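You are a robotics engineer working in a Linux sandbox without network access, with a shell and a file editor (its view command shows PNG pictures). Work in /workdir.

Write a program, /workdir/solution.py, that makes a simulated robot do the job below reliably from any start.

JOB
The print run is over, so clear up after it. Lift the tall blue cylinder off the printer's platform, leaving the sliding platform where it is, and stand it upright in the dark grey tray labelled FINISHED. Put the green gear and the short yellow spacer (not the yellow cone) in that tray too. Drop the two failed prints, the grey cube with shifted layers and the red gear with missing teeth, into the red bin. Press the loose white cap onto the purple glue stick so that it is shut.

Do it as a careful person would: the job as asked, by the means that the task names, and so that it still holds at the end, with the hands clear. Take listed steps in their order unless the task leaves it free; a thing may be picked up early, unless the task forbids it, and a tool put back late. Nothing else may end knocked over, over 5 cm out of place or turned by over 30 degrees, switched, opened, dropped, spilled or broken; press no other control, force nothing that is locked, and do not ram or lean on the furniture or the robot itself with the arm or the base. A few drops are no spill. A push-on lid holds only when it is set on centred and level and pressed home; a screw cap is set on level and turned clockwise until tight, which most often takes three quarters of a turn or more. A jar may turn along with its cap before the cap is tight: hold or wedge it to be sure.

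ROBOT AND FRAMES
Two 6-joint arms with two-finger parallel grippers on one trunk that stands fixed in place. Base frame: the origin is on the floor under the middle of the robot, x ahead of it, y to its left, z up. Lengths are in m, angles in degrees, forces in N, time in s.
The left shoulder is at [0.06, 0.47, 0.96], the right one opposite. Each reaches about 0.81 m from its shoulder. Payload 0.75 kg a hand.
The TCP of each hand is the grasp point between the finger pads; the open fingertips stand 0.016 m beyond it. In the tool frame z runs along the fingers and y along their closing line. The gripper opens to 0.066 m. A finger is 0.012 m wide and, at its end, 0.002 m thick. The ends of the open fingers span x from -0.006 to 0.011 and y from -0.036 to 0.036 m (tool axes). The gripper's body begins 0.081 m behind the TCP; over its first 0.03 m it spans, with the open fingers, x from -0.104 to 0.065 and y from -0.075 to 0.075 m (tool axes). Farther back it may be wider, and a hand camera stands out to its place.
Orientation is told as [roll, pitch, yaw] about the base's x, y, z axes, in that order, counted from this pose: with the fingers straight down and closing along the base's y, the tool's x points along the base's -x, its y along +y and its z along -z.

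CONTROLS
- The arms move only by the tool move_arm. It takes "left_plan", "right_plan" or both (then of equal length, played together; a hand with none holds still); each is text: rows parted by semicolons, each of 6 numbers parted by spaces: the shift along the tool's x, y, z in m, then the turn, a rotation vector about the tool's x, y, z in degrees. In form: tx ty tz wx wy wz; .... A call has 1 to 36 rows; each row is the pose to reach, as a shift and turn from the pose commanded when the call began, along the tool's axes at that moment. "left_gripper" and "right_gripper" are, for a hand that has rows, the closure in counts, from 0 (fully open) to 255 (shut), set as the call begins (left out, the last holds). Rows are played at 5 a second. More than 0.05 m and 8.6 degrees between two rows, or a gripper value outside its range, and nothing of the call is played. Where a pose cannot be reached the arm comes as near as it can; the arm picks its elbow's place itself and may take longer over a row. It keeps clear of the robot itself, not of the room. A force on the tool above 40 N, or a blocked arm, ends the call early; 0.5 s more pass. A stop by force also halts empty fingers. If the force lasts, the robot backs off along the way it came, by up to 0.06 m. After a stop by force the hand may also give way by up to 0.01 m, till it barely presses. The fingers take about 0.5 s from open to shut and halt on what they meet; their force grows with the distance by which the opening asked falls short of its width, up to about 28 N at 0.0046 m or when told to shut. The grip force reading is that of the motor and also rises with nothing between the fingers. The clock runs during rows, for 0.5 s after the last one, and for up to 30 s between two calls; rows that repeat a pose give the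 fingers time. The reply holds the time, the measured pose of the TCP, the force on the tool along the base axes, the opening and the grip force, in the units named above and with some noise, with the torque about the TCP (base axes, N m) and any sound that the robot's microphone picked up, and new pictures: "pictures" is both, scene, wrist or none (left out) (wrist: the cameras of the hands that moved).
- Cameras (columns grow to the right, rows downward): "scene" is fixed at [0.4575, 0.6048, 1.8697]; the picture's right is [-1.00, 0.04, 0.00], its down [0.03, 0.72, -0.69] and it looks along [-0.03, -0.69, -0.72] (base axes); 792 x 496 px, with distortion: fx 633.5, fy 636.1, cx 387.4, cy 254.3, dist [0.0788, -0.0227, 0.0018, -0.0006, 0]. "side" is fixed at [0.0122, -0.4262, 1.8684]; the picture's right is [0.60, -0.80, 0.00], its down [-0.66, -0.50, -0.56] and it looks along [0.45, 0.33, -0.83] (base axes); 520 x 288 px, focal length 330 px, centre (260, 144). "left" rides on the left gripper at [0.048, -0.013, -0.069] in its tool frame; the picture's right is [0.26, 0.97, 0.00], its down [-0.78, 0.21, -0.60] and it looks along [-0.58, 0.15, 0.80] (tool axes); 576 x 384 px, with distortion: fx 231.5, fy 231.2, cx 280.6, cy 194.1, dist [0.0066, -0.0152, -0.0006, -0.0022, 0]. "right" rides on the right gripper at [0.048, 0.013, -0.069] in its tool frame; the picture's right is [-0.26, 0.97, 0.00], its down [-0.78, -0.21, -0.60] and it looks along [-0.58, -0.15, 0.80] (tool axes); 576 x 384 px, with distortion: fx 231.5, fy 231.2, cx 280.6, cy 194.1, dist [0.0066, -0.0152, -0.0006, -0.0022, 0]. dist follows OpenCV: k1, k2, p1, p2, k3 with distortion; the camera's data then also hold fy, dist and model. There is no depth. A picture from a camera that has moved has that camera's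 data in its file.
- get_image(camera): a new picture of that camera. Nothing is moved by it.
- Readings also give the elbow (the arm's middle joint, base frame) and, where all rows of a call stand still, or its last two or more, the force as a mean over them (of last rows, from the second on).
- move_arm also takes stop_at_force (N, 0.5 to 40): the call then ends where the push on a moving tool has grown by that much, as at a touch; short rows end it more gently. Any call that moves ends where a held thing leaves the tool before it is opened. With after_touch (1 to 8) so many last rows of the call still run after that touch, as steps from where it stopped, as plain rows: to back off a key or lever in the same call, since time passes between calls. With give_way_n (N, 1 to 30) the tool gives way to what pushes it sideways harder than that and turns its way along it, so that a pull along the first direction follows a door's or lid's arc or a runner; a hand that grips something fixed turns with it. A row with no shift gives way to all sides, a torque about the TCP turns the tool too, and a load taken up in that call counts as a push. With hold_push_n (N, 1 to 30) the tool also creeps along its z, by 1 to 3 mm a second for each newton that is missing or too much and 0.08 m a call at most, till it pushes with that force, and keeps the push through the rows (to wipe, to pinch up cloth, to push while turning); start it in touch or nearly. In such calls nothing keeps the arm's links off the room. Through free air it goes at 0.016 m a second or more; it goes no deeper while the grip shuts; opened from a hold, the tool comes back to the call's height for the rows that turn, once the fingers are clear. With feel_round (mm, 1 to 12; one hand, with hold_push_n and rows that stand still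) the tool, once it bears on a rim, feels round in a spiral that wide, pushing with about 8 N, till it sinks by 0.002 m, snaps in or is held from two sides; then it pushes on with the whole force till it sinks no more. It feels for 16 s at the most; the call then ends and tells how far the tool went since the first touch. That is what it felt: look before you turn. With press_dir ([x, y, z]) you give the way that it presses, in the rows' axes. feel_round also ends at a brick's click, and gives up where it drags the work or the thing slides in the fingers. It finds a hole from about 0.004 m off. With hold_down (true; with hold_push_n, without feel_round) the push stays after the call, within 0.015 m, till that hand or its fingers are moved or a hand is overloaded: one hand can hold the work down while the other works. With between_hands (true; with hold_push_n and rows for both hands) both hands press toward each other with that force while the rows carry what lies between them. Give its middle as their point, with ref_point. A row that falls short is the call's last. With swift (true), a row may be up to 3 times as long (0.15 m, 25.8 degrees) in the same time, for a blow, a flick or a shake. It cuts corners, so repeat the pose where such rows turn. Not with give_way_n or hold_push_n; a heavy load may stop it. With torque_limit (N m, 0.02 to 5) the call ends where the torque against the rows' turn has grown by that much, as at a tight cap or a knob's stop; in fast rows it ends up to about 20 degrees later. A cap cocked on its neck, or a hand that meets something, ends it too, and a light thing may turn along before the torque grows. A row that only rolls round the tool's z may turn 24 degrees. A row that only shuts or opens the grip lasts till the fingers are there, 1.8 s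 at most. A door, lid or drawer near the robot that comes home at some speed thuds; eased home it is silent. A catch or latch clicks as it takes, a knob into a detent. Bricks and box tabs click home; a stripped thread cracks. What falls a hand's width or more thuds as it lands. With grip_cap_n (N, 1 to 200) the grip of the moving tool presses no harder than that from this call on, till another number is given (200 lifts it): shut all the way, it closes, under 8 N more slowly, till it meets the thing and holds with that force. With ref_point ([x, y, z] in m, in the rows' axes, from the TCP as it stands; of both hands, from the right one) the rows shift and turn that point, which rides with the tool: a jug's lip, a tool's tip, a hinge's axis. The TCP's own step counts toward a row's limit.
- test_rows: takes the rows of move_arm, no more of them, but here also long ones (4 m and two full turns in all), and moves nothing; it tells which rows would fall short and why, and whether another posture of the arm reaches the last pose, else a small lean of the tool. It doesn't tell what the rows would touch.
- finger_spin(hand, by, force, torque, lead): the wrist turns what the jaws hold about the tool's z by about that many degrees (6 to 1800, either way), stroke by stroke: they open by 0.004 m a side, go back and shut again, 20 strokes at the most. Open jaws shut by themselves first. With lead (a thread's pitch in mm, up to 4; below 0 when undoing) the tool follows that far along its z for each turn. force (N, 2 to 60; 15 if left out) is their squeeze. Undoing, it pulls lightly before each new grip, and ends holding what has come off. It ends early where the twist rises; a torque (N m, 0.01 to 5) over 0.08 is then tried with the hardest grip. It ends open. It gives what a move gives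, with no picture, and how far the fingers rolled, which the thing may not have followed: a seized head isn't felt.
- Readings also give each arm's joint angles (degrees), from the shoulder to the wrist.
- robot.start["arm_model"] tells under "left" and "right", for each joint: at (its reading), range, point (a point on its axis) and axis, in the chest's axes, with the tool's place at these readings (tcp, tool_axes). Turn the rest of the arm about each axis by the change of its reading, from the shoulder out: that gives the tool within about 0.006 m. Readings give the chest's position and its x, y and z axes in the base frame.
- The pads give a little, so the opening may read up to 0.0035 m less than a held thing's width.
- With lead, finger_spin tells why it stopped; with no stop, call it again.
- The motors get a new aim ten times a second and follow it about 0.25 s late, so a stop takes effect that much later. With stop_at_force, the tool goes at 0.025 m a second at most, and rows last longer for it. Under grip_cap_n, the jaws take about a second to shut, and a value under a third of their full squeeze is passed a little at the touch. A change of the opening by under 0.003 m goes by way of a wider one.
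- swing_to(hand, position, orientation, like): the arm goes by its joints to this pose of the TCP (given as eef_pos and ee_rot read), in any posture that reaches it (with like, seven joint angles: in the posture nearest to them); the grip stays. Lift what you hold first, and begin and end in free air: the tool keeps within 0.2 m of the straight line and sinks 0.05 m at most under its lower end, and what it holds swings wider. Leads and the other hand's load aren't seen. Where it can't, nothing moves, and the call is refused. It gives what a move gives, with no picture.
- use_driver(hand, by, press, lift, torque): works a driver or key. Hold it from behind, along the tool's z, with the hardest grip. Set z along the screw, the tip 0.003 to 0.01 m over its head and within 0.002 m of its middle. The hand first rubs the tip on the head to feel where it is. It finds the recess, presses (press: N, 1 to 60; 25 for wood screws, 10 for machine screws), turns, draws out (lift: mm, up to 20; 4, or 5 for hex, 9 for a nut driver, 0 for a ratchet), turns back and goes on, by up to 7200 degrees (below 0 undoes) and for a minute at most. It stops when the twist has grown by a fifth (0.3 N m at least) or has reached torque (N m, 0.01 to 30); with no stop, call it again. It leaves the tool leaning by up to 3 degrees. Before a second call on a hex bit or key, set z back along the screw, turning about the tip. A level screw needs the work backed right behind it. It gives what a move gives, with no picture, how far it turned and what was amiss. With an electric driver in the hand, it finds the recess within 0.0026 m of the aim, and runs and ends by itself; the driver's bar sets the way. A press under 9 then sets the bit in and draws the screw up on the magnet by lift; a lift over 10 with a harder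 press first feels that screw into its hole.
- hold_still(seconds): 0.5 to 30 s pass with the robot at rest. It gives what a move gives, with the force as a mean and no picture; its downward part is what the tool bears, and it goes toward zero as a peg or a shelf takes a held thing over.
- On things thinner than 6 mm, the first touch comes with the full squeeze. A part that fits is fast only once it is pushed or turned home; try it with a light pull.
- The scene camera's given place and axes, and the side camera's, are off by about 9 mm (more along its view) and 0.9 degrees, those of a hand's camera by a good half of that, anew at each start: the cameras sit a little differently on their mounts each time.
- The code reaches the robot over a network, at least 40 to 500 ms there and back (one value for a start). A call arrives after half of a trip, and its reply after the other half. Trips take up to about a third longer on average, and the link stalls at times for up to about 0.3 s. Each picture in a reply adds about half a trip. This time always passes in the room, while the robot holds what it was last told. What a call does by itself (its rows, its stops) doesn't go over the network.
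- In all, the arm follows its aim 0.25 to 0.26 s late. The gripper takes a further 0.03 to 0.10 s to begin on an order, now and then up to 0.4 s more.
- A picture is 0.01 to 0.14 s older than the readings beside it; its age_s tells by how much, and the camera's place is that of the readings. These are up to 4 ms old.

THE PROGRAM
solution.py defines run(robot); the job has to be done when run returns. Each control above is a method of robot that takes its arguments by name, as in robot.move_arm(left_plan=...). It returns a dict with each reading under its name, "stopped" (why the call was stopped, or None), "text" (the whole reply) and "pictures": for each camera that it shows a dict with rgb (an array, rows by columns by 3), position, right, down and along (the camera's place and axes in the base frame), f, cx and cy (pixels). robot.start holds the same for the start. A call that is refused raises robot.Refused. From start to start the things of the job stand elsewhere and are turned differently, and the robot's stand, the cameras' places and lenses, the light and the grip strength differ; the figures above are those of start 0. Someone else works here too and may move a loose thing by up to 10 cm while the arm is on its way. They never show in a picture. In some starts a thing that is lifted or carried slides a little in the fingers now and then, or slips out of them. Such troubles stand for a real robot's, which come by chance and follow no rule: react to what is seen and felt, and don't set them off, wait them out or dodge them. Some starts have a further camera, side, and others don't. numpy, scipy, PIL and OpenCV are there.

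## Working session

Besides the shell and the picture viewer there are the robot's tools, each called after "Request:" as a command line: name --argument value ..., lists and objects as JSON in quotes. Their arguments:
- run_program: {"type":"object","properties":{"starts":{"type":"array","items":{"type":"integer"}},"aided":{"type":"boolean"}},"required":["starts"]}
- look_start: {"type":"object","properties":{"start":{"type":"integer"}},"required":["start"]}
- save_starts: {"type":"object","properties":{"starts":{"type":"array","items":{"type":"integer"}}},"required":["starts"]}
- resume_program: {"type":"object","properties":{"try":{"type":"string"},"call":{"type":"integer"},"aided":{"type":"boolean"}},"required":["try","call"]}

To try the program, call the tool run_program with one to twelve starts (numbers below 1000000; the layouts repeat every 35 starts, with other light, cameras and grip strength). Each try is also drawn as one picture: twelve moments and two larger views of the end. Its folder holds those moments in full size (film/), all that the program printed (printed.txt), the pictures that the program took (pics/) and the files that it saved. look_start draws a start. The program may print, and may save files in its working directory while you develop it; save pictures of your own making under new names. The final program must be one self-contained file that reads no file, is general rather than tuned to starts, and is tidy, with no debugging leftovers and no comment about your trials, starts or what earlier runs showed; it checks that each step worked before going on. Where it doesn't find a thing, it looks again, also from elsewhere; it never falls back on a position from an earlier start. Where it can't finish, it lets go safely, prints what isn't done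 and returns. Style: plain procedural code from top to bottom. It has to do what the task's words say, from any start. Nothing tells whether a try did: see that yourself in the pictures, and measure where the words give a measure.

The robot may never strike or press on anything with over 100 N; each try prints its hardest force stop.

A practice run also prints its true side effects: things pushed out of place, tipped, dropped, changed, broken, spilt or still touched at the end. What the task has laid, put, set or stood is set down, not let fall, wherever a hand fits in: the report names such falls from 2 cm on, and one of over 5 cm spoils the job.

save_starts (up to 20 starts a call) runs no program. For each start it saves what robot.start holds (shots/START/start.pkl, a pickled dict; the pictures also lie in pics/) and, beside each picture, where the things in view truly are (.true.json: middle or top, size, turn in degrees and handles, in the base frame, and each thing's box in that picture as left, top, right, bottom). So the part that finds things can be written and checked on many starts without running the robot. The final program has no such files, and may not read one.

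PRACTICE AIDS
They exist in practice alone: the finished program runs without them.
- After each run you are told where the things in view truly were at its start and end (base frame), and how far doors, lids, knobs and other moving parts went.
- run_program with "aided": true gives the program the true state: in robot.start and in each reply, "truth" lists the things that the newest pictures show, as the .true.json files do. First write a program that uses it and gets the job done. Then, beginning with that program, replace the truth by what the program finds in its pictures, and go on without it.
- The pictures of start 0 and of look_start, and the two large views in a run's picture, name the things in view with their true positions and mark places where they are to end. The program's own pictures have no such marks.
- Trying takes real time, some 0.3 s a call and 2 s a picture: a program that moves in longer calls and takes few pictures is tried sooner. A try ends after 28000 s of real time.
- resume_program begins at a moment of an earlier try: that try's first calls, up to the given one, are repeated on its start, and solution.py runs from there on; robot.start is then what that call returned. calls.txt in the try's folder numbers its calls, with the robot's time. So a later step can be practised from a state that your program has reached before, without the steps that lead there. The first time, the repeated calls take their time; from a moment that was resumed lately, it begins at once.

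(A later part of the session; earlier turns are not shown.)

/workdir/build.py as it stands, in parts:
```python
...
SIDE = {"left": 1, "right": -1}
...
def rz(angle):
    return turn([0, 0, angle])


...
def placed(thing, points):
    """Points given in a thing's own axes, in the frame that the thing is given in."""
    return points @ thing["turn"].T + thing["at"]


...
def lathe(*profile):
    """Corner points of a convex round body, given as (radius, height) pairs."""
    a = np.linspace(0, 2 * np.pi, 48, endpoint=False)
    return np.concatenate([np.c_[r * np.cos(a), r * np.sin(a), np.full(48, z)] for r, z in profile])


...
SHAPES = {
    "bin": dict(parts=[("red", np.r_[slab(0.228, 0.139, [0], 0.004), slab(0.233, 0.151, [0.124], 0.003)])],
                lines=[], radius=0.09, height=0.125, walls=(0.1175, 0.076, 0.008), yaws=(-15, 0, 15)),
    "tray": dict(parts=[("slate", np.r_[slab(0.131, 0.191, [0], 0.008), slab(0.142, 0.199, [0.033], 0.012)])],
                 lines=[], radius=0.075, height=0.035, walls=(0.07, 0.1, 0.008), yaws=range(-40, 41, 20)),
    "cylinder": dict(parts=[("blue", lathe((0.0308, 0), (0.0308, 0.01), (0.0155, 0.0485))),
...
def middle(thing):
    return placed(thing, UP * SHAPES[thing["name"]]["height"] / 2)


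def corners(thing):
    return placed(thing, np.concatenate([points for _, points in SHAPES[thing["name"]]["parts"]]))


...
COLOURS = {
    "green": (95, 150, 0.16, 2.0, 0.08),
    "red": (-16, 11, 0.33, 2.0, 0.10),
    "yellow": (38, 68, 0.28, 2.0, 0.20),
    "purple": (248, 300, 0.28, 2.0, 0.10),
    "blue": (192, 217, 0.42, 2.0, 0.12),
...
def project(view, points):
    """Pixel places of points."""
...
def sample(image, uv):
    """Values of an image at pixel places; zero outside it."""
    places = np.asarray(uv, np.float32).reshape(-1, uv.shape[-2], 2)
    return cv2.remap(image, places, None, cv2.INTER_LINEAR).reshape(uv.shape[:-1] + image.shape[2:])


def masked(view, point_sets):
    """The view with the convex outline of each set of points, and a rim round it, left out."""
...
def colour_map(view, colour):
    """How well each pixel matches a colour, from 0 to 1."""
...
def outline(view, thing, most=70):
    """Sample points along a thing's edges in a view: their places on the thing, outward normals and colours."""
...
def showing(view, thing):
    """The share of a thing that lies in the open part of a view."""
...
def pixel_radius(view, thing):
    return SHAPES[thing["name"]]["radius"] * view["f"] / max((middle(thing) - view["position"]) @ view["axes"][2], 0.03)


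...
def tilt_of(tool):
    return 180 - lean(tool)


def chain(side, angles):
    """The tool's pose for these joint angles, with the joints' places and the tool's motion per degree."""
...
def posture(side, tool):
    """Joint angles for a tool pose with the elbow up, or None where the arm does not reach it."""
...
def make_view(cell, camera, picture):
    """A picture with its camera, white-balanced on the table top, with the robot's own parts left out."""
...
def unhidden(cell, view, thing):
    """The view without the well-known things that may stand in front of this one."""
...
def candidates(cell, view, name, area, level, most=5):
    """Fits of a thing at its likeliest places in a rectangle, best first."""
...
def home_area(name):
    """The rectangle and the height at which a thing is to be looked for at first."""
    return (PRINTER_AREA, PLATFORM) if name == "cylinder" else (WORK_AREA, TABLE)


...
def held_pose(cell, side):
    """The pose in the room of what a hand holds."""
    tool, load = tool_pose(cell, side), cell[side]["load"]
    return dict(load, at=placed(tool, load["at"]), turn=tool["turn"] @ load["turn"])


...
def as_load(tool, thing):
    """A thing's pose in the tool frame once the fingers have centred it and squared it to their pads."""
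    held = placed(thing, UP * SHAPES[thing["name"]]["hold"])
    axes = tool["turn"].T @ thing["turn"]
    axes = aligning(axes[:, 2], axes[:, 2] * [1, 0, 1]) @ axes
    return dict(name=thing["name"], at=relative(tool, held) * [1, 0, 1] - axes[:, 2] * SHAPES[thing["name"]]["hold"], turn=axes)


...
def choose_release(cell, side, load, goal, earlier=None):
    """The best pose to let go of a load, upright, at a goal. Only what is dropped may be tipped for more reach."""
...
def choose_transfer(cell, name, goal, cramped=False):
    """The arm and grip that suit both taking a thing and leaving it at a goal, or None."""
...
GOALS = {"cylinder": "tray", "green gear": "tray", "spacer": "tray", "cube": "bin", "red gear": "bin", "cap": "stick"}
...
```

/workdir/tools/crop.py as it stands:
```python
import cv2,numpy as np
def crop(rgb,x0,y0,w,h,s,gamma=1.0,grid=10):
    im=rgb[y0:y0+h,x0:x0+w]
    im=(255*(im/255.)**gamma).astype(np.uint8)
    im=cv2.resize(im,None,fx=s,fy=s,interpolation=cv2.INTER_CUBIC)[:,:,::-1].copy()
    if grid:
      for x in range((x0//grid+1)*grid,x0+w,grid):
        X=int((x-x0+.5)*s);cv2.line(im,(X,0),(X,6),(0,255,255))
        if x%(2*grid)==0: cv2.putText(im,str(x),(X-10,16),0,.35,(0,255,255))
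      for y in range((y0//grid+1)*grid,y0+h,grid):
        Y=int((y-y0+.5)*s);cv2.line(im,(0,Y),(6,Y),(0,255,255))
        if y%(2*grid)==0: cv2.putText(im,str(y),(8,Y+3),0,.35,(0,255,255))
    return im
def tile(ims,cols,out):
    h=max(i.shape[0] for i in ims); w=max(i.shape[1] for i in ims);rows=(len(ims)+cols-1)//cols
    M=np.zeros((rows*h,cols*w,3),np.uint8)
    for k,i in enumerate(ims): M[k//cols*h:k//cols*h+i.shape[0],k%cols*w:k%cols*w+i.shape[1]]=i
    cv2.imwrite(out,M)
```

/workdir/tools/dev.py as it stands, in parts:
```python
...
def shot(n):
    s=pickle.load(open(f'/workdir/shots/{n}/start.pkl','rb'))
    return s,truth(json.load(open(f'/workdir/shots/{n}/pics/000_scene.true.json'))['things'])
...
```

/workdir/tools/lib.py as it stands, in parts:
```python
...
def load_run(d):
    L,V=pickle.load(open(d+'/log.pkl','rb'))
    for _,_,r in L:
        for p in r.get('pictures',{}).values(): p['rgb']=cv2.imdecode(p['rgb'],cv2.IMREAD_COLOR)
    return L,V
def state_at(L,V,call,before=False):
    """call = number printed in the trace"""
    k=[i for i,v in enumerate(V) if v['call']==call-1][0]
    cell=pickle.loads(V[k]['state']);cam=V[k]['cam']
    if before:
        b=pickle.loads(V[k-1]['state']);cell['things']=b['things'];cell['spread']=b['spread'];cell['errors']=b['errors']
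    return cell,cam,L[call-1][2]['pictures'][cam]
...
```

View /workdir/view/b.png

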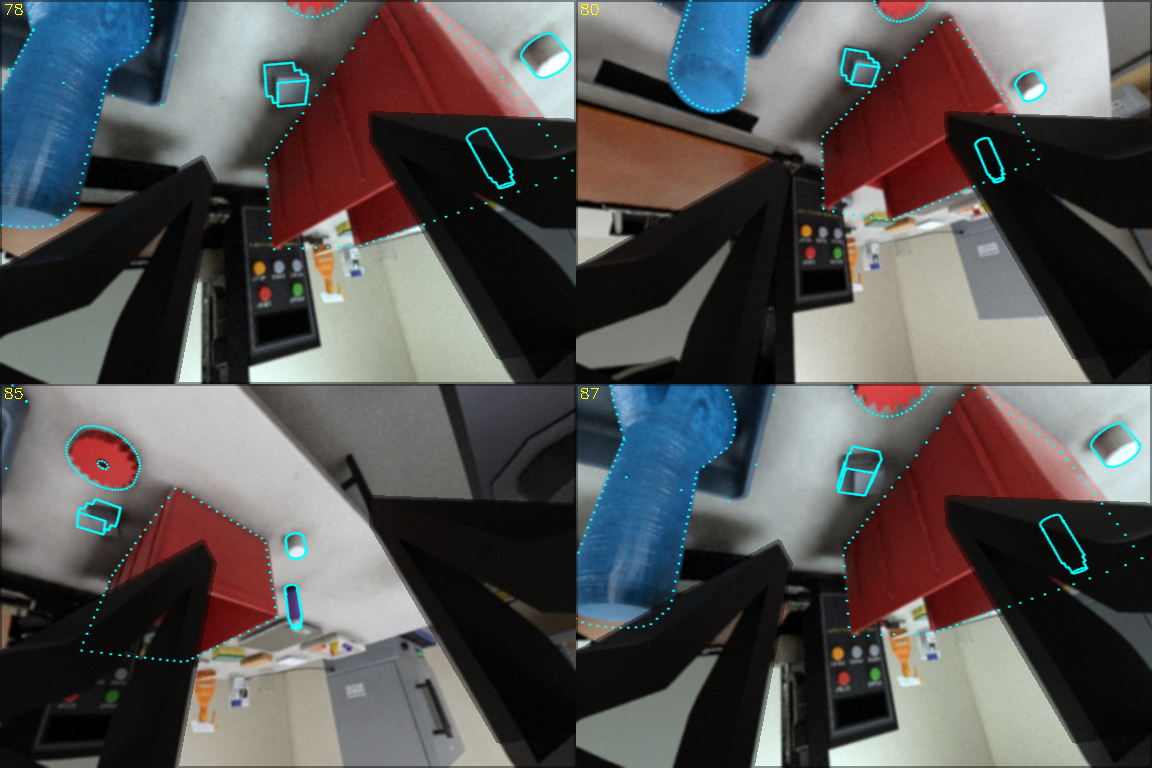

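View /workdir/view/a.png

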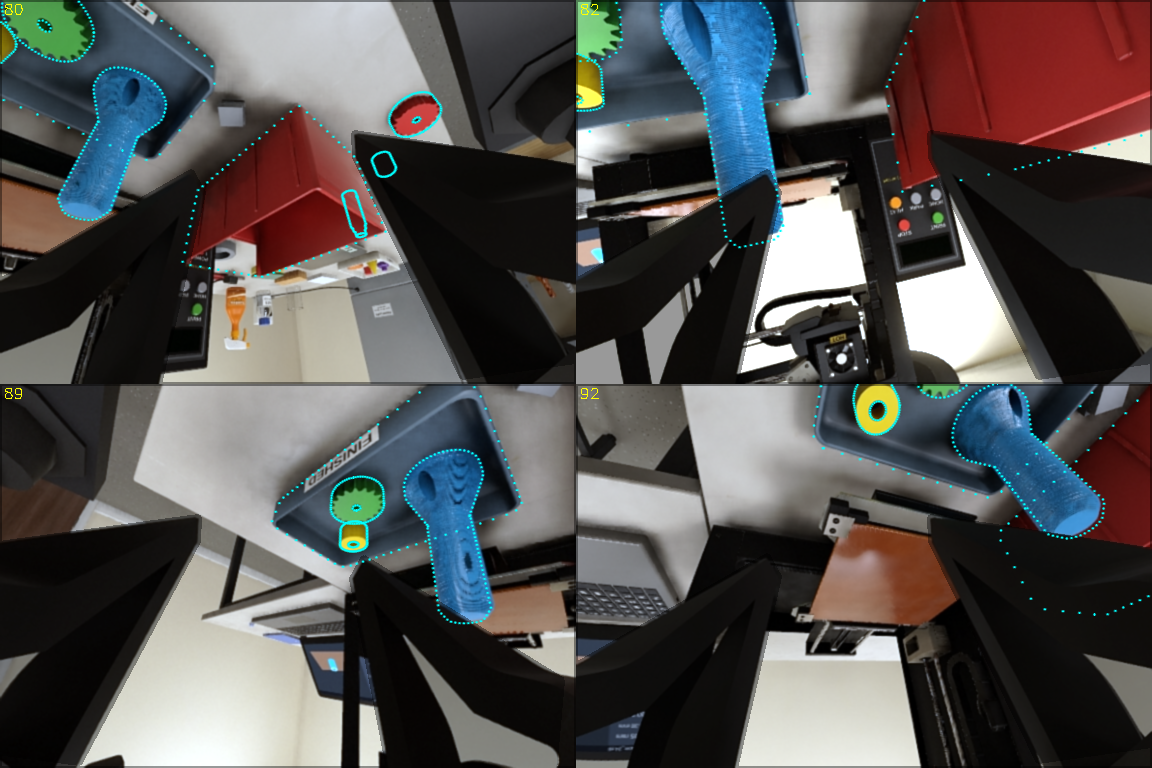

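```bash
cd /workdir && cat > tools/dcube.py <<'E'
from lib import *
import lib
def parts(view,thing):
    shape = SHAPES[thing["name"]]
    centre = project(view, middle(thing))
    rim = project(view, placed(thing, outline(view, thing, 40)[0]))
    face = project(view, placed(thing, lathe((0.55 * shape["radius"], shape["height"]))))
    ring = np.concatenate([centre + k * (rim - centre) for k in (1.5, 2)])
    face, ring = (uv[sample(view["open"], uv[None])[0] > 0.99][None] for uv in (face, ring))
    if min(face.size, ring.size) < 16: return 'small'
    bare = sample(colour_map(view, "white"), ring)[0] > 0.5
    if bare.sum()<2: return 'nobare'
    face = np.log(sample(view["image"], face)[0] + 0.01)
    table = np.log(np.median(sample(view["image"], ring)[0][bare], axis=0) + 0.01)
    red, green, blue = np.median(face, axis=0) - table
    return 'bare %.2f g %.2f b-g %.3f b-r %.3f tab r-b %.3f std %.2f tabg %.2f'%(bare.mean(),green,blue-green,blue-red,table[0]-table[2],face[:,1].std(),table[1])
if __name__=='__main__':
  L,V=load_run(glob.glob('/workdir/runs/'+sys.argv[1])[0])
  for c in sys.argv[2:]:
    cell,cam,pic=state_at(L,V,int(c));v=make_view(cell,cam,pic)
    for f in candidates(cell,v,'cube',*home_area('cube'))[:3]:
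        print(c,f['at'],'sup %.2f sure %.2f show %.2f px %.0f'%(f['support'],f['sure'],showing(v,f),pixel_radius(v,f)),parts(unhidden(cell,v,f),f))
E
python3 tools/dcube.py 009_start19 78 80 85 87; python3 tools/dcube.py 009_start7 80; head -12 runs/009_start7/trace.txt | cut -c1-200; ls runs | tr '\n' ' '; du -sh runs shots; df -h . | tail -1
```

```text
78 [ 0.554 -0.052  0.941] sup 0.82 sure 0.09 show 1.00 px 18 bare 0.40 g -0.35 b-g 0.085 b-r 0.112 tab r-b -0.055 std 0.14 tabg -0.15
78 [0.427 0.147 0.94 ] sup 0.20 sure 0.00 show 0.92 px 18 bare 1.00 g 0.07 b-g 0.012 b-r 0.032 tab r-b -0.058 std 0.21 tabg 0.09
78 [0.449 0.202 0.94 ] sup 0.13 sure 0.00 show 1.00 px 15 bare 1.00 g 0.00 b-g -0.004 b-r -0.005 tab r-b -0.085 std 0.01 tabg 0.16
80 [ 0.554 -0.054  0.943] sup 0.87 sure 0.06 show 1.00 px 14 bare 0.38 g -0.37 b-g 0.071 b-r 0.107 tab r-b -0.001 std 0.14 tabg -0.17
80 [0.433 0.216 0.941] sup 0.10 sure 0.00 show 0.87 px 10 bare 1.00 g -0.00 b-g -0.000 b-r -0.002 tab r-b -0.028 std 0.01 tabg 0.12
80 [0.329 0.23  0.94 ] sup 0.36 sure 0.00 show 1.00 px 12 bare 0.68 g -0.24 b-g 0.064 b-r 0.106 tab r-b 0.029 std 0.33 tabg -0.50
85 [ 0.558 -0.052  0.938] sup 0.71 sure 0.37 show 1.00 px 13 bare 0.54 g -0.25 b-g 0.072 b-r 0.127 tab r-b 0.040 std 0.14 tabg -0.34
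85 [0.471 0.189 0.94 ] sup 0.06 sure 0.00 show 1.00 px 9 bare 0.96 g 0.01 b-g -0.001 b-r -0.002 tab r-b 0.016 std 0.01 tabg -0.03
85 [0.651 0.417 0.94 ] sup 0.62 sure 0.00 show 1.00 px 6 bare 0.85 g 0.29 b-g 0.027 b-r 0.111 tab r-b 0.094 std 0.07 tabg -0.43
87 [ 0.553 -0.053  0.94 ] sup 0.81 sure 0.12 show 1.00 px 17 bare 0.42 g -0.38 b-g 0.093 b-r 0.123 tab r-b -0.042 std 0.15 tabg -0.16
87 [0.42  0.142 0.94 ] sup 0.32 sure 0.00 show 0.82 px 18 bare 0.97 g 0.07 b-g 0.008 b-r 0.026 tab r-b -0.051 std 0.10 tabg 0.08
87 [0.437 0.202 0.94 ] sup 0.01 sure 0.00 show 1.00 px 15 bare 1.00 g 0.01 b-g 0.001 b-r 0.005 tab r-b -0.074 std 0.01 tabg 0.16
80 [0.418 0.032 0.941] sup 0.78 sure 0.22 show 1.00 px 14 bare 0.53 g 0.09 b-g 0.093 b-r 0.151 tab r-b 0.045 std 0.05 tabg -0.41
80 [0.499 0.034 0.94 ] sup 0.21 sure 0.00 show 1.00 px 12 bare 0.53 g -0.30 b-g -0.054 b-r -0.083 tab r-b 0.038 std 0.24 tabg -0.35
80 [0.218 0.25  0.939] sup 0.15 sure 0.00 show 1.00 px 12 bare 0.41 g -0.80 b-g 0.064 b-r 0.088 tab r-b 0.067 std 0.29 tabg -0.62
  1  see scene want None   bin,cap,cyl,gre,red,spa,sti,tra 
  1  see side want None   cap,cyl,gre,red,tra 
  5   see left want None   bin,cap,cyl,gre,sti 
  7   see left want None   cap,red 
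  9   see right want None    
 11   see right want None   cyl,gre,tra 
 13   see right want None   bin,cap,cyl,gre,red,tra 
 13  surveyed {'bin': '[1. 3. 0.]', 'tra': '[-4.  0.  0.]', 'cyl': '[-5. -0.  0.]', 'sti': '[-0.  0.  0.]', 'gre': '[-4.  2.  0.]', 'red': '[-0.  2.  0.]', 'spa': '[-3.  3. -0.]', 'cap': '[-0.  2.  0.
 13  == see_to cylinder
 13   plan cylinder tray () ('right', 65, 13)
 14   gap 59.0 -> 59.0
 15   travel right True [ 561. -119. 1178.] tilt 65 miss 3 q [34 14 71  0 30  6]
003_start1 004_start2 004_start5 004_start6 005_start2 006_start1 007_start0 008_start1 008_start2 008_start3 008_start4 008_start5 008_start6 008_start8 008_start9 009_start10 009_start11 009_start12 009_start13 009_start14 009_start15 009_start16 009_start17 009_start19 009_start7 1013M	runs
169M	shots
/dev/vda        252G  2.6G   79G   4% /
```

```bash
cd /workdir && cat > tools/mkplain.py <<'E'
from lib import *
NM={'cube with shifted layers':'cube','glue stick cap':'cap'}
def feats(view,thing):
    shape = SHAPES[thing["name"]]
    centre = project(view, middle(thing))
    rim = project(view, placed(thing, outline(view, thing, 40)[0]))
    face = project(view, placed(thing, lathe((0.55 * shape["radius"], shape["height"]))))
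    ring = np.concatenate([centre + k * (rim - centre) for k in (1.5, 2)])
    g=lambda uv:dict(open=sample(view['open'],uv[None])[0],rgb=sample(view['image'],uv[None])[0],hsv=sample(view['hsv'],uv[None])[0],white=sample(colour_map(view,'white'),uv[None])[0],col=np.max([sample(colour_map(view,c),uv[None])[0] for c in COLOURS],0))
    top=SHAPES[thing['name']]['parts'][-1][1];top=top[top[:,2]>top[:,2].max()-1e-4];mid=top.mean(0)
    face2=project(view,placed(thing,np.concatenate([mid+k*(top-mid) for k in (.3,.6)])))
    return dict(face=g(face),face2=g(face2),ring=g(ring),body=g(centre+.6*(rim-centre)))
out=[]
for d in sys.argv[2:]:
    L,V=load_run(d);T={};Ts=[]
    for _,_,r in L:
        for k in NM:
            c=[np.array(t['centre']) for t in r.get('truth') or [] if t['name']==k and 'centre' in t]
            if c: T[NM[k]]=T.get(NM[k],[])[:0]+c+[x for x in T.get(NM[k],[]) if len(c)<2 and k.startswith('cube') and min(np.linalg.norm(x-y) for y in c)>.05][:1]
        Ts.append(dict(T))
    for i,v in enumerate(V):
        if v['call']>125: break
        cell=pickle.loads(v['state']);cam=v['cam'];pic=L[v['call']][2]['pictures'][cam];view=make_view(cell,cam,pic)
        held=[cell[s]['load']['name'] for s in SIDE if cell[s]['load']]
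        if cam in SIDE and cell[cam]['load']: view=masked(view,[corners(held_pose(cell,cam))])
        for name in ('cube','cap'):
            if name in held: continue
            for rank,f in enumerate(candidates(cell,view,name,*home_area(name))):
                if f['support']<.3: continue
                dist=min([np.linalg.norm(middle(f)-c) for c in Ts[v['call']].get(name,[])]+[9])
                uh=unhidden(cell,view,f)
                out.append(dict(run=d,call=v['call']+1,cam=cam,name=name,at=f['at'],turn=f['turn'],support=f['support'],sure=f['sure'],dist=dist,px=pixel_radius(view,f),showing=showing(uh,f),**feats(uh,f)))
    print(d,len(out),flush=True)
pickle.dump(out,open(sys.argv[1],'wb'))
E
(time python3 tools/mkplain.py /tmp/p1.pkl runs/008_* runs/009_start7 runs/009_start10 > /tmp/o1 2>&1 &) ; time python3 tools/mkplain.py /tmp/p2.pkl runs/009_start1[1-9] | tail -2; sleep 20; tail -2 /tmp/o1; python3 -c "
import json,glob
T=json.load(open(sorted(glob.glob('shots/7/pics/*scene.true.json'))[0]))
T=T if isinstance(T,list) else T['things']
print([(t['name'],[round(x,2) for x in t.get('centre',t.get('top',[]))]) for t in T])"
```

```text
runs/009_start17 1463
runs/009_start19 1740
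runs/008_start8 1150
runs/008_start9 1298
[('cylinder', [0.62, -0.08, 1.11]), ('finished tray', [0.46, -0.1, 0.94]), ('cube with shifted layers', [0.42, 0.04, 0.95]), ('reject bin', [0.48, 0.16, 1.0]), ('gear with missing teeth', [0.28, 0.2, 0.95]), ('gear', [0.34, -0.1, 0.95]), ('spacer', [0.26, -0.27, 0.95]), ('glue stick', [0.43, 0.31, 0.98]), ('glue stick cap', [0.34, 0.26, 0.95]), ('bench scale tare button', [0.56, 0.49, 0.96]), ('cube with shifted layers', [0.45, 0.18, 0.96]), ('bench scale', [0.65, 0.55, 0.95]), ('cone', [0.58, 0.73, 0.97]), ('gear with missing teeth', [0.52, 0.15, 0.95])]
real	4m58.591s
user	4m51.159s
sys	0m1.601s
```

```bash
cd /workdir && sed -n '/== see_to cap/,$p' runs/009_start10/trace.txt | cut -c1-210 | head -60
```

```text
114  == see_to cap
114   == search stick
114    == confirm stick
115     travel left True [ 573.  131. 1097.] tilt 40 miss 4 q [-34  28  53   0  60   0]
116     see left want stick OK [-1.8 -1.2  0.5] sti 
116    confirm stick -> True
116   search stick -> True
116   plan cap stick () ('left', 55, 9)
117   gap 55.6 -> 55.9
118   travel left True [416. 118. 999.] tilt 55 miss 3 q [-33   6 111 -66  31  87]
119   see left want cap OK [-2.5  2.8  0.1] bin,cap,sti 
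120   slide True [428.  89. 978.] miss [-0.4  0.7 -1.7] 0.3 F [-12.  11.   2.]
121   see left want cap OK [-2.4  2.6  0.1] bin,cap,sti 
122   slide True [436.  67. 962.] miss [-0.9  0.6 -0.3] 0.2 F [-12.  11.   2.]
123   gap 0.0 -> 26.5
124   slide True [436.  67. 982.] miss [-0.4 -0.5  1.1] 0.5 F [-1.  0. -9.]
125   slide True [ 430.   82. 1008.] miss [-0.6  0.5 -1.5] 0.3 F [ 13. -13.  -2.]
126   see left want None   bin,cap,sti load [14.9 -0.  16.5] [-1.9  2.4 -0. ] lean 0.5/0
127   travel left True [ 652.   78. 1076.] tilt 55 miss 3 q [-33  45  35   0  47   1]
128   see left want stick MISSING [ 0.3 -3.6  0.4] cap load [14.6 -0.1 16.9] [-0.8 -1.4  1.8] lean 0.4/0
129   see scene want stick MISSING [ 0.3 -3.7  0.4] bin,cyl,gre,spa,tra 
130   see side want stick MISSING [ 0.3 -3.5  0.4] bin,cyl,gre,spa,tra 
130   == search stick
130    == confirm stick
131     travel left True [ 553.  144. 1017.] tilt 20 miss 3 q [-33  37  47   0  78   1]
132     see left want stick OK [ 0.5 -3.8  0.4] cap,sti load [14.3 -0.1 17.2] [-0.6 -0.7  2.2] lean 36.0/36
132    confirm stick -> True
132   search stick -> True
133   travel left True [ 651.   79. 1075.] tilt 55 miss 2 q [-33  45  35   0  47   1]
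134   see left want stick OK [ 0.8 -4.1  0.4] cap,sti load [14.  -0.1 17.4] [-1.1 -3.  -0.1] lean 0.3/1
135    ## stop stopped in row 3 (left hand): the force on the too
135    !! stops so far: 1, the hardest at 40 N / stopped in row 3 (left hand): the force on the tool passed its limit at 40 N (the readings are from after the stop); the commanded pose is now the measured one
135   slide False [ 652.   78. 1068.] miss [ 1.6 -1.2  2.8] 0.2 F [-6.  5. -2.] rel [  1.6  -1.1 109.8] [  3.   -2.  110.5]
136   !! stops so far: 1, the hardest at 40 N
136   see left want stick OK [ 0.9 -4.2  0.4] cap,sti load [13.9 -0.1 17.5] [-0.7 -3.7  0. ] lean 0.2/1
137    ## stop stopped in row 3 (left hand): the force on the too
137    !! stops so far: 2, the hardest at 40 N / stopped in row 3 (left hand): the force on the tool passed its limit at 40 N (the readings are from after the stop); the commanded pose is now the measured one
137   slide False [ 652.   79. 1053.] miss [-0.6  0.1 25.3] 1.4 F [-30.  20. -12.] rel [ -0.2  -0.2 117.5] [  1.   -1.  117.5]
138    !! stops so far: 2, the hardest at 40 N
138   travel left True [ 652.   79. 1075.] tilt 55 miss 9 q [-33  45  33   0  48   1]
139   !! stops so far: 2, the hardest at 40 N
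139   see left want stick MISSING [ 0.9 -4.2  0.4] cap load [13.8 -0.2 17.6] [-0.5 -4.1  1.3] lean 0.6/1
140   see scene want stick OK [ 0.9 -4.2  0.4] bin,cyl,gre,spa,sti,tra 
141    ## stop stopped in row 4 (left hand): the force on the too
141    !! stops so far: 3, the hardest at 40 N / stopped in row 4 (left hand): the force on the tool passed its limit at 40 N (the readings are from after the stop); the commanded pose is now the measured one
141   slide False [ 651.   79. 1068.] miss [ 1.3 -1.3 16.2] 1.5 F [-12.   7.  -6.] rel [  1.6  -1.6 123.4] [  3.   -2.  123.5]
142   !! stops so far: 3, the hardest at 40 N
142   see left want stick MISSING [ 0.9 -4.2  0.4] cap load [13.7 -0.2 17.7] [-0.6 -3.7  0.5] lean 1.5/2
143    ## stop stopped in row 5 (left hand): the force on the too
143    !! stops so far: 4, the hardest at 40 N / stopped in row 5 (left hand): the force on the tool passed its limit at 40 N (the readings are from after the stop); the commanded pose is now the measured one
143   travel left False [ 651.   79. 1075.] tilt 55 miss 26 q [-33  43  34   0  46   1]
144    !! stops so far: 4, the hardest at 40 N
144   travel left True [ 651.   79. 1075.] tilt 55 miss 26 q [-33  42  35   0  45   1]
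145   !! stops so far: 4, the hardest at 40 N
145   see left want stick MISSING [ 0.9 -4.2  0.4] cap load [13.6 -0.2 17.7] [ 0.1 -3.2  0.5] lean 3.0/3
146   see scene want stick OK [ 0.8 -4.2  0.4] bin,cyl,gre,spa,sti,tra 
147    !! stops so far: 4, the hardest at 40 N
148    !! stops so far: 4, the hardest at 40 N
149    !! stops so far: 4, the hardest at 40 N
150    !! stops so far: 4, the hardest at 40 N
```

```bash
cd /workdir && cat > tools/fric.py <<'E'
from lib import *
allr=[]
for d in sorted(glob.glob('runs/00[89]_*')):
    L,V=pickle.load(open(d+'/log.pkl','rb'));rows={s:[] for s in SIDE}
    for n,k,r in L[1:]:
        if 'refused' in r or 'left_eef_pos' not in r: continue
        for side,sign in SIDE.items():
            if side+'_plan' not in k: continue
            q=np.array(r[side+"_joint angles"])[[0,1,3,4,5,6]]*[-sign,1,1,-sign,1,-sign]
            c=chain(side,q);J=c['slopes'].copy();J[:3]=np.degrees(J[:3])
            w=np.r_[r[side+'_wrist_force'],r[side+'_wrist_torque']]
            rows[side].append(J.T@w);allr.append((q[2],np.linalg.norm(w[:3])))
    print(d[5:],*[ (s[0],np.percentile(rows[s],8,axis=0)[:5].round(2).tolist(),np.percentile(rows[s],92,axis=0)[:5].round(2).tolist()) for s in SIDE if len(rows[s])>5])
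a=np.array(allr)
for lo in range(24,80,4):
    m=(a[:,0]>=lo)&(a[:,0]<lo+4)
    if m.any(): print(lo,m.sum(),np.percentile(a[m,1],[50,90,100]).round())
E
python3 tools/fric.py 2>&1 | cut -c1-190; sed -n '/== see_to cap/,$p' runs/009_start10/trace.txt | grep -v '!!' | tail -22 | cut -c1-190; cat runs/009_start10/printed.txt | cut -c1-200
```

```text
008_start1 ('l', [-0.51, -3.05, -6.68, -0.21, -5.38], [0.51, 3.54, 4.1, 0.18, 3.05]) ('r', [-0.76, -3.05, -4.71, -0.31, -2.48], [0.61, 4.06, 5.93, 0.39, 3.77])
008_start2 ('l', [-0.39, -3.46, -4.29, -0.21, -2.91], [0.55, 4.24, 4.47, 0.2, 2.93]) ('r', [-0.7, -2.81, -4.9, -0.18, -4.74], [0.55, 3.52, 5.19, 0.17, 4.44])
008_start3 ('l', [-0.42, -2.81, -6.67, -0.16, -6.0], [0.71, 3.73, 6.03, 0.17, 5.33]) ('r', [-0.59, -2.96, -4.25, -0.2, -2.67], [0.54, 3.72, 5.37, 0.14, 3.63])
008_start4 ('l', [-0.83, -3.84, -5.81, -0.39, -3.48], [0.61, 3.65, 4.1, 0.47, 1.33]) ('r', [-0.59, -3.5, -5.12, -0.31, -2.89], [0.52, 4.49, 6.56, 0.25, 4.58])
008_start5 ('l', [-0.67, -3.19, -6.33, -0.26, -4.69], [0.58, 4.09, 5.86, 0.16, 5.08]) ('r', [-1.04, -3.69, -4.87, -0.28, -3.33], [0.92, 3.86, 5.96, 0.24, 4.26])
008_start6 ('l', [-0.37, -3.39, -7.23, -0.2, -5.16], [0.59, 4.54, 5.99, 0.17, 4.07]) ('r', [-0.69, -2.36, -5.08, -0.22, -3.39], [0.58, 3.89, 5.71, 0.24, 4.25])
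008_start8 ('l', [-0.92, -2.26, -5.52, -0.48, -4.62], [0.6, 3.47, 4.46, 0.29, 2.97]) ('r', [-0.77, -3.41, -5.38, -0.19, -4.45], [0.73, 4.65, 6.54, 0.22, 4.6])
008_start9 ('l', [-0.83, -2.98, -4.79, -0.21, -3.89], [0.87, 3.87, 4.69, 0.18, 3.19]) ('r', [-0.48, -3.61, -5.23, -0.21, -3.53], [0.97, 3.87, 6.11, 0.28, 4.37])
009_start10 ('l', [-1.28, -3.69, -3.94, -0.53, -2.31], [0.77, 4.3, 6.6, 0.49, 5.7]) ('r', [-0.85, -3.34, -7.12, -0.25, -4.86], [0.63, 4.47, 6.61, 0.35, 4.52])
009_start11 ('l', [-0.46, -2.91, -4.86, -0.21, -2.98], [0.46, 3.53, 5.19, 0.16, 3.83]) ('r', [-0.74, -2.59, -5.53, -0.26, -3.62], [0.48, 3.4, 5.1, 0.24, 3.28])
009_start12 ('l', [-0.45, -2.64, -6.38, -0.27, -5.1], [0.67, 4.05, 4.82, 0.21, 3.2]) ('r', [-0.62, -3.79, -5.18, -0.21, -3.01], [0.74, 4.07, 6.17, 0.25, 4.2])
009_start13 ('l', [-0.59, -2.88, -4.69, -0.14, -2.58], [0.62, 3.73, 4.39, 0.21, 2.66]) ('r', [-0.61, -2.8, -4.73, -0.2, -2.67], [0.47, 3.65, 6.03, 0.26, 4.16])
009_start14 ('l', [-0.65, -3.14, -4.1, -1.18, -1.6], [1.14, 3.32, 4.12, 0.65, 2.44]) ('r', [-0.69, -3.23, -5.4, -0.35, -3.06], [0.68, 4.17, 5.46, 0.27, 3.64])
009_start15 ('l', [-0.64, -3.15, -5.36, -0.28, -2.92], [0.57, 4.24, 5.94, 0.14, 3.51]) ('r', [-0.59, -2.54, -5.13, -0.28, -2.84], [0.54, 3.5, 4.84, 0.22, 2.93])
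009_start16 ('l', [-0.88, -4.31, -6.74, -0.37, -3.61], [0.9, 3.42, 4.27, 0.28, 2.42]) ('r', [-0.71, -2.83, -4.33, -0.3, -2.61], [0.61, 3.2, 5.1, 0.33, 3.34])
009_start17 ('l', [-0.9, -6.68, -7.31, -0.18, -5.6], [0.71, 3.74, 7.0, 0.15, 5.23]) ('r', [-0.9, -3.1, -5.15, -0.25, -2.93], [0.57, 3.33, 5.83, 0.31, 3.86])
009_start19 ('l', [-0.64, -2.99, -4.69, -0.23, -2.87], [0.69, 3.93, 5.42, 0.23, 4.1]) ('r', [-0.81, -2.68, -5.24, -0.3, -3.6], [0.65, 3.35, 5.37, 0.28, 4.05])
009_start7 ('l', [-0.52, -2.38, -5.66, -0.28, -3.06], [0.49, 3.13, 5.81, 0.22, 4.13]) ('r', [-0.54, -3.18, -4.57, -0.32, -3.3], [0.75, 3.49, 6.18, 0.32, 4.61])
24 14 [27. 30. 31.]
28 56 [32. 36. 40.]
32 135 [23. 36. 40.]
36 79 [29. 36. 39.]
40 57 [29. 37. 39.]
44 92 [27. 33. 37.]
48 101 [26. 31. 34.]
52 93 [25. 30. 33.]
56 85 [20. 27. 32.]
60 138 [21. 25. 30.]
64 64 [18. 25. 27.]
68 114 [15. 23. 26.]
72 78 [11. 21. 25.]
76 155 [10. 20. 24.]
441   slide False [ 655.   76. 1070.] miss [-0.5 -0.3  3.4] 0.2 F [-21.  14. -10.] rel [ -0.6  -0.4 110.4] [  0.   -1.  110.5]
442   see left want stick MISSING [ 2.6 -5.3  0.5] cap load [16.7 -0.2 16.9] [ 2.  -4.7 -0.3] lean 0.1/1
443    ## stop stopped in row 3 (left hand): the force on the too
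443   travel left False [ 387.  -67. 1003.] tilt 55 miss 310 q [-33  44  34   0  50   1]
444   travel left True [ 387.  -67. 1003.] tilt 55 miss 6 q [-64  28  79  47  30 -56]
445   see left want table MISSING  bin,cap,tra load [16.7 -0.2 16.8] [ 1.3 -0.4 -1.1] lean 0.9/0
446   slide True [387. -67. 975.] miss [ 2.5 -0.4 -2.4] 0.6 F [ 2. -5.  6.]
447   slide True [387. -67. 958.] miss [ 3.7 -1.   4.5] 1.3 F [ 2. -7.  8.]
448   gap 55.6 -> 55.9
449   slide True [ 391.  -68. 1003.] miss [ 3.5 -1.9 -5.2] 0.8 F [ 1.  1. -9.]
450   slide True [ 371.  -52. 1019.] miss [ 1.1 -0.  -3.5] 0.6 F [  9. -20.  -2.]
450   == search cap
450    == confirm cap
451     gap 66.0 -> 66.0
452     travel left True [ 355.   -7. 1084.] tilt 30 miss 5 q [-58  21  63  -1  68   2]
453     see left want cap OK [ 0.3 -1.1 -0. ] bin,cap,cyl,gre,spa,sti,tra 
453    confirm cap -> True
453   search cap -> True
453  see_to cap -> False
454  travel left True [ 290.  470. 1170.] tilt 8 miss 9 q [  2 -26  96  -2 105   2]
455  see scene want None   bin,cap,cyl,gre,spa,sti,tra 
456  see side want None   bin,cyl,gre,spa,tra 
Not done, or not confirmed: cap to the stick
calls 456 cpu 27 pics 181 135:stop stopped in row 3 (left hand): the force on the too; 137:stop stopped in row 3 (left hand): the force on the too; 141:stop stopped in row 4 (left hand): the force on 
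```

```bash
cd /workdir && cat > tools/elb.py <<'E'
from lib import *
for n in range(int(sys.argv[1]),int(sys.argv[2])):
    s,T=shot(n)
    cell=dict(things={k:dict(name=k,at=t[:3].copy(),turn=rz(t[3]),trust=1) for k,t in T.items()},left=dict(load=None),right=dict(load=None),printer=T['cylinder'][:2])
    cell['ground']=cv2.convexHull(np.float32([t[:2] for k,t in T.items() if k!='cylinder']))[:,0]
    out=[]
    for k,g in GOALS.items():
        p=choose_transfer(cell,k,g)
        ld=as_load(p['tool'],cell['things'][k]);th=cell['things'].pop(k);r=choose_release(cell,p['side'],ld,g)
        if g=='tray': cell['things'][k]=dict(th,at=placed(r['tool'],ld['at']))
        out.append('%s%.0f %.0f/%.0f'%(p['side'][0],tilt_of(p['tool']),posture(p['side'],p['tool'])[2],posture(p['side'],r['tool'])[2]))
    print(n,' | '.join(out),T['stick'][:2].round(2),flush=True)
E
python3 tools/elb.py 0 18 > /tmp/e1 & python3 tools/elb.py 18 35 > /tmp/e2; wait; cat /tmp/e1 /tmp/e2
cat > tools/fric2.py <<'E'
from lib import *
for d in sorted(glob.glob('runs/009_*')):
    L,V=pickle.load(open(d+'/log.pkl','rb'));rows={s:[] for s in SIDE}
    for n,k,r in L[1:]:
        if 'refused' in r or 'left_eef_pos' not in r: continue
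        for side,sign in SIDE.items():
            if side+'_plan' not in k: continue
            q=np.array(r[side+"_joint angles"])[[0,1,3,4,5,6]]*[-sign,1,1,-sign,1,-sign]
            c=chain(side,q);F=np.array(r[side+'_wrist_force']);ax=c['slopes'][3:].T
            rows[side].append([ax[j]@np.cross(c['joints'][3]-c['joints'][j],F) for j in range(3)])
    print(d[5:],*[ (s[0],np.percentile(np.array(rows[s])[:,1],[5,25,75,95]).round(1).tolist(),np.percentile(np.array(rows[s])[:,2],[5,25,75,95]).round(1).tolist()) for s in SIDE if len(rows[s])>5])
E
python3 tools/fric2.py
```

```text
0 r65 51/104 | r20 121/88 | r20 124/73 | r45 87/55 | r35 73/52 | l30 82/100 [0.39 0.16]
1 r60 67/109 | r20 106/98 | r20 135/90 | l20 52/43 | l25 110/52 | l30 118/93 [0.52 0.29]
2 r65 51/104 | r20 116/88 | r20 123/73 | r40 122/45 | r35 91/52 | l30 83/81 [0.55 0.25]
3 r60 64/111 | r20 110/100 | r20 128/88 | r35 113/35 | r30 88/59 | l35 97/47 [0.59 0.11]
4 r65 54/97 | r10 70/71 | r25 120/77 | l30 87/82 | l30 123/84 | l30 131/84 [0.57 0.35]
5 r75 50/99 | r25 80/79 | r25 128/67 | r55 112/39 | l40 101/50 | l30 102/66 [0.61 0.29]
6 r60 57/105 | r15 117/91 | r30 140/94 | r45 107/55 | r35 85/52 | l30 102/64 [0.6  0.24]
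7 r65 54/97 | r25 103/81 | r25 138/77 | l28 49/75 | l20 125/72 | l30 131/112 [0.43 0.31]
8 r70 54/99 | r20 88/79 | r20 105/68 | l50 36/81 | l25 108/54 | l35 117/122 [0.39 0.3 ]
9 r75 50/99 | r20 86/74 | r25 124/67 | l50 50/55 | l40 106/50 | l30 102/99 [0.48 0.27]
10 r65 51/104 | r20 107/88 | r20 121/73 | r35 87/38 | r35 101/52 | l55 102/48 [0.66 0.08]
11 r60 68/130 | r15 86/92 | r10 125/100 | r35 131/56 | r25 103/63 | l30 81/97 [0.37 0.12]
12 r70 54/99 | r20 110/79 | r20 118/68 | l30 83/56 | l25 105/54 | l30 117/106 [0.45 0.29]
13 r60 57/105 | r15 109/91 | r30 128/94 | r40 115/48 | r35 97/52 | l30 102/97 [0.45 0.21]
14 r60 57/105 | r15 108/91 | r30 113/94 | r45 91/57 | r35 83/52 | l55 97/122 [0.39 0.16]
15 r60 83/127 | r20 140/116 | r20 126/106 | r30 115/51 | r20 110/68 | l30 89/101 [0.36 0.13]
16 r60 67/109 | r20 119/98 | r20 124/90 | l20 71/43 | r40 74/58 | l35 106/125 [0.29 0.2 ]
17 r60 53/107 | r20 127/92 | r20 129/78 | r35 117/44 | r25 105/60 | l40 70/56 [0.6  0.13]
18 r60 83/124 | r20 140/114 | r25 130/108 | r30 129/51 | r20 106/68 | l30 89/63 [0.5  0.08]
19 r75 50/130 | r5 81/50 | r15 111/75 | r35 57/57 | r55 90/56 | l30 102/84 [0.54 0.26]
20 r75 50/105 | r20 109/82 | r20 123/71 | l40 78/38 | l40 106/50 | l30 102/50 [0.62 0.21]
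21 r60 57/105 | r15 112/91 | r30 120/94 | l40 60/38 | r35 86/52 | l30 102/63 [0.52 0.12]
22 r70 54/124 | r10 93/52 | r15 115/70 | l25 47/45 | l30 108/62 | l30 117/111 [0.44 0.33]
23 r60 57/123 | r5 100/58 | r15 121/81 | r45 109/54 | r35 93/52 | l30 102/112 [0.43 0.31]
24 r60 68/115 | r20 129/104 | r25 133/96 | r35 122/56 | r20 101/55 | l30 81/70 [0.47 0.07]
25 r60 71/118 | r20 126/104 | r20 129/93 | r30 131/48 | r25 115/74 | l45 85/54 [0.56 0.03]
26 r60 85/127 | r20 135/115 | r20 145/105 | r20 126/54 | r25 117/84 | l30 76/82 [0.47 0.13]
27 r60 67/136 | r5 94/84 | r15 115/100 | r35 93/38 | l25 94/52 | l30 118/119 [0.41 0.37]
28 r60 68/115 | r20 126/104 | r25 139/96 | r35 103/56 | r25 93/63 | l30 81/79 [0.48 0.13]
29 r60 68/115 | r20 123/104 | r25 132/96 | r35 114/56 | r20 91/55 | l35 87/54 [0.51 0.03]
30 r60 67/109 | r20 100/98 | r20 140/90 | r45 99/56 | l25 100/52 | l30 118/110 [0.45 0.33]
31 r60 57/105 | r15 106/91 | r30 135/94 | l40 55/38 | r35 92/52 | l30 102/80 [0.53 0.21]
32 r60 68/115 | r20 130/104 | r25 134/96 | r35 130/56 | r30 98/71 | l30 81/99 [0.44 0.2 ]
33 r70 54/99 | r20 110/79 | r20 119/68 | l25 82/45 | l25 120/54 | l50 120/128 [0.4  0.26]
34 r60 57/105 | r15 107/91 | r30 133/94 | r40 90/48 | r35 51/52 | l35 104/86 [0.44 0.12]
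009_start10 ('l', [-3.2, -2.6, 0.5, 4.5], [-2.3, -1.3, 1.3, 2.6]) ('r', [-3.2, -2.2, 3.4, 4.3], [-2.6, -2.0, 2.1, 3.0])
009_start11 ('l', [-3.0, -2.2, 2.7, 3.9], [-2.5, -1.9, 1.4, 2.4]) ('r', [-2.6, -1.7, 2.9, 4.0], [-2.1, -1.8, 2.0, 2.5])
009_start12 ('l', [-2.8, -2.0, 3.2, 4.1], [-2.2, -1.7, 1.6, 2.7]) ('r', [-4.0, -2.2, 3.3, 4.3], [-3.1, -2.1, 2.0, 3.0])
009_start13 ('l', [-2.7, -2.0, 2.7, 3.8], [-2.7, -1.8, 1.7, 2.4]) ('r', [-2.3, -1.9, 2.5, 3.8], [-2.2, -1.6, 1.8, 2.5])
009_start14 ('l', [-3.2, -1.8, 2.2, 3.5], [-3.4, -1.8, 1.1, 2.2]) ('r', [-3.1, -2.4, 3.4, 4.3], [-2.5, -1.8, 1.7, 2.7])
009_start15 ('l', [-2.5, -2.0, 2.7, 3.9], [-3.2, -2.3, 2.5, 3.2]) ('r', [-2.3, -1.8, 2.6, 3.7], [-2.5, -2.0, 2.2, 2.9])
009_start16 ('l', [-2.7, -1.9, 2.5, 3.8], [-5.3, -2.0, 1.3, 2.5]) ('r', [-2.8, -1.8, 2.4, 3.7], [-2.4, -1.6, 1.8, 2.3])
009_start17 ('l', [-4.4, -2.3, 3.7, 4.6], [-4.7, -1.5, 1.7, 2.1]) ('r', [-2.7, -1.8, 2.3, 3.8], [-2.4, -1.9, 2.0, 2.7])
009_start19 ('l', [-2.8, -2.2, 2.5, 3.9], [-2.2, -1.8, 1.7, 2.6]) ('r', [-2.6, -2.0, 3.3, 4.0], [-2.1, -1.6, 1.5, 2.3])
009_start7 ('l', [-2.4, -1.9, 2.7, 3.4], [-2.3, -2.1, 2.0, 2.7]) ('r', [-2.6, -2.2, 2.8, 4.0], [-2.3, -1.7, 1.9, 2.6])
```

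```bash
cd /workdir && cat > tools/aplain.py <<'E'
from lib import *
D=pickle.load(open('/tmp/p1.pkl','rb'))+pickle.load(open('/tmp/p2.pkl','rb'))
def F(d):
    r,f=d['ring'],d['face2'];ro=r['open']>.99;fo=f['open']>.99
    if ro.sum()<8 or fo.sum()<8: return None
    plain=ro&(r['col']<.5);bare=plain&(r['hsv'][:,1]<.3)&(r['hsv'][:,2]>.3)
    if bare.sum()<6: return None
    face=np.log(f['rgb'][fo]+.01);ring=np.log(r['rgb'][bare]+.01);table=np.median(ring,0);fm=np.median(face,0)
    tint=np.median(ring-ring[:,1:2],0);ft=np.median(face-face[:,1:2],0)
    return dict(sup=d['support'],px=d['px'],share=bare.sum()/ro.sum(),pure=bare.sum()/plain.sum(),g=fm[1]-table[1],fg=fm[1],tg=table[1],bg=ft[2]-tint[2],br=ft[2]-ft[0]-tint[2]+tint[0],trb=tint[0]-tint[2],fbr=ft[2]-ft[0],std=face[:,1].std(),show=d['showing'],old=d['sure'])
if __name__=='__main__':
  for name in ('cube','cap'):
    for hand in (1,0):
        P=[F(d) for d in D if d['name']==name and (d['cam'] in SIDE)==hand and d['dist']<.012 and d['at'][2]<.96]
        N=[F(d) for d in D if d['name']==name and (d['cam'] in SIDE)==hand and d['dist']>.04 and d['support']>.5]
        print(name,'hand' if hand else 'fixed','pos',len(P),sum(p is None for p in P),'neg',len(N),sum(p is None for p in N))
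        P=[p for p in P if p];N=[p for p in N if p]
        for k in P[0]:
            print('  %-6s'%k,np.percentile([p[k] for p in P],[1,5,50,95,99]).round(2),'|',np.percentile([p[k] for p in N],[5,25,50,75,95,100]).round(2) if N else '')
E
python3 tools/aplain.py
```

```text
cube hand pos 141 2 neg 355 29
  sup    [0.44 0.53 0.84 0.94 0.96] | [0.5  0.52 0.57 0.63 0.72 0.91]
  px     [ 8.87 10.71 17.09 31.78 44.34] | [ 4.96  7.09  9.41 14.81 21.35 45.56]
  share  [0.33 0.54 0.94 1.   1.  ] | [0.31 0.64 0.83 0.95 1.   1.  ]
  pure   [0.69 0.72 0.99 1.   1.  ] | [0.33 0.7  0.89 0.97 1.   1.  ]
  g      [-0.44 -0.27 -0.13  0.14  0.43] | [-0.9  -0.19  0.    0.17  0.53  0.98]
  fg     [-0.8  -0.59 -0.22 -0.09 -0.05] | [-1.34 -0.71 -0.32 -0.03  0.11  0.33]
  tg     [-0.69 -0.53 -0.11  0.06  0.09] | [-0.85 -0.58 -0.35 -0.16  0.01  0.21]
  bg     [0.02 0.06 0.08 0.09 0.13] | [-0.08 -0.02  0.01  0.02  0.07  0.21]
  br     [0.01 0.07 0.11 0.16 0.21] | [-0.15 -0.03  0.02  0.05  0.13  0.3 ]
  trb    [-0.06 -0.03  0.    0.04  0.08] | [-0.03  0.01  0.04  0.08  0.13  0.25]
  fbr    [0.02 0.06 0.11 0.16 0.17] | [-0.22 -0.08 -0.02  0.02  0.09  0.28]
  std    [0.   0.   0.01 0.19 0.2 ] | [0.01 0.05 0.1  0.19 0.36 0.9 ]
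  show   [0.43 0.49 1.   1.   1.  ] | [0.49 0.68 1.   1.   1.   1.  ]
  old    [0.   0.   0.79 0.93 0.95] | [0.   0.   0.   0.01 0.35 0.71]
cube fixed pos 22 0 neg 215 0
  sup    [0.81 0.81 0.89 0.95 0.95] | [0.52 0.61 0.72 0.84 0.92 0.99]
  px     [4.23 4.54 6.49 7.4  7.42] | [3.3  3.85 5.46 6.43 7.78 9.56]
  share  [0.27 0.5  0.99 1.   1.  ] | [0.39 0.72 0.99 1.   1.   1.  ]
  pure   [0.3 0.5 1.  1.  1. ] | [0.41 0.81 1.   1.   1.   1.  ]
  g      [-0.25 -0.23 -0.14  0.46  0.49] | [-0.52 -0.02  0.28  0.44  0.59  0.67]
  fg     [-0.84 -0.82 -0.31 -0.2  -0.14] | [-1.07 -0.58 -0.11 -0.01  0.25  0.3 ]
  tg     [-1.07 -1.03 -0.14 -0.05 -0.02] | [-0.85 -0.59 -0.53 -0.36 -0.05  0.05]
  bg     [0.06 0.07 0.08 0.13 0.14] | [-0.05  0.01  0.03  0.05  0.08  0.24]
  br     [0.09 0.09 0.13 0.21 0.24] | [-0.1   0.04  0.11  0.15  0.19  0.32]
  trb    [-0.02 -0.01  0.01  0.11  0.14] | [-0.    0.03  0.06  0.09  0.13  0.18]
  fbr    [0.07 0.09 0.12 0.13 0.14] | [-0.13 -0.01  0.05  0.08  0.13  0.27]
  std    [0.01 0.01 0.01 0.19 0.2 ] | [0.02 0.06 0.12 0.16 0.46 1.23]
  show   [0.54 0.55 1.   1.   1.  ] | [0.92 1.   1.   1.   1.   1.  ]
  old    [0.   0.   0.88 0.95 0.95] | [0.   0.   0.   0.   0.04 0.73]
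cap hand pos 106 3 neg 355 91
  sup    [0.46 0.59 0.79 0.92 0.94] | [0.51 0.54 0.57 0.64 0.77 0.87]
  px     [ 8.76  9.47 13.88 30.27 32.32] | [ 4.58  6.02  7.61 12.78 19.75 39.75]
  share  [0.63 0.7  0.92 1.   1.  ] | [0.3  0.62 0.85 0.98 1.   1.  ]
  pure   [0.92 0.93 1.   1.   1.  ] | [0.31 0.76 0.95 1.   1.   1.  ]
  g      [0.08 0.11 0.33 0.44 0.48] | [-0.41 -0.05  0.08  0.2   0.57  1.  ]
  fg     [-0.26 -0.2   0.16  0.32  0.39] | [-0.72 -0.45 -0.25 -0.07  0.05  0.27]
  tg     [-0.55 -0.48 -0.13  0.02  0.08] | [-0.87 -0.54 -0.29 -0.13  0.02  0.17]
  bg     [0.02 0.04 0.07 0.13 0.17] | [-0.05 -0.    0.02  0.05  0.1   0.23]
  br     [0.03 0.06 0.13 0.24 0.27] | [-0.06 -0.    0.03  0.09  0.15  0.36]
  trb    [-0.08 -0.02  0.02  0.09  0.1 ] | [-0.02  0.02  0.05  0.09  0.17  0.29]
  fbr    [-0.04 -0.02  0.1   0.24  0.31] | [-0.13 -0.06 -0.02  0.02  0.11  0.31]
  std    [0.   0.   0.01 0.05 0.13] | [0.01 0.03 0.06 0.12 0.19 1.24]
  show   [0.35 0.59 1.   1.   1.  ] | [0.33 0.5  0.81 1.   1.   1.  ]
  old    [0.   0.05 0.72 0.9  0.93] | [0.   0.   0.   0.   0.36 0.77]
cap fixed pos 34 3 neg 252 15
  sup    [0.7  0.83 0.89 0.94 0.96] | [0.52 0.59 0.69 0.79 0.92 0.97]
  px     [3.64 3.65 5.97 7.65 7.81] | [3.15 3.66 5.12 5.99 7.4  9.91]
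  share  [0.92 0.97 1.   1.   1.  ] | [0.53 0.81 0.99 1.   1.   1.  ]
  pure   [1. 1. 1. 1. 1.] | [0.69 0.91 1.   1.   1.   1.  ]
  g      [0.04 0.11 0.31 0.47 0.47] | [-0.17  0.07  0.33  0.54  0.61  0.86]
  fg     [-0.02  0.14  0.25  0.29  0.3 ] | [-0.55 -0.29 -0.05  0.03  0.18  0.3 ]
  tg     [-0.23 -0.23 -0.06  0.02  0.04] | [-0.63 -0.55 -0.45 -0.28 -0.06  0.15]
  bg     [0.03 0.05 0.07 0.1  0.11] | [-0.04  0.01  0.02  0.05  0.09  0.15]
  br     [0.07 0.1  0.14 0.18 0.2 ] | [-0.03  0.03  0.11  0.15  0.2   0.26]
  trb    [-0.02 -0.01  0.01  0.04  0.04] | [-0.01  0.03  0.05  0.09  0.13  0.15]
  fbr    [0.06 0.09 0.12 0.19 0.19] | [-0.1  -0.01  0.06  0.08  0.12  0.19]
  std    [0.   0.   0.01 0.02 0.1 ] | [0.01 0.05 0.1  0.13 0.25 0.56]
  show   [0.52 0.66 1.   1.   1.  ] | [0.56 1.   1.   1.   1.   1.  ]
  old    [0.2  0.71 0.85 0.92 0.92] | [0.   0.   0.   0.11 0.42 0.94]
```

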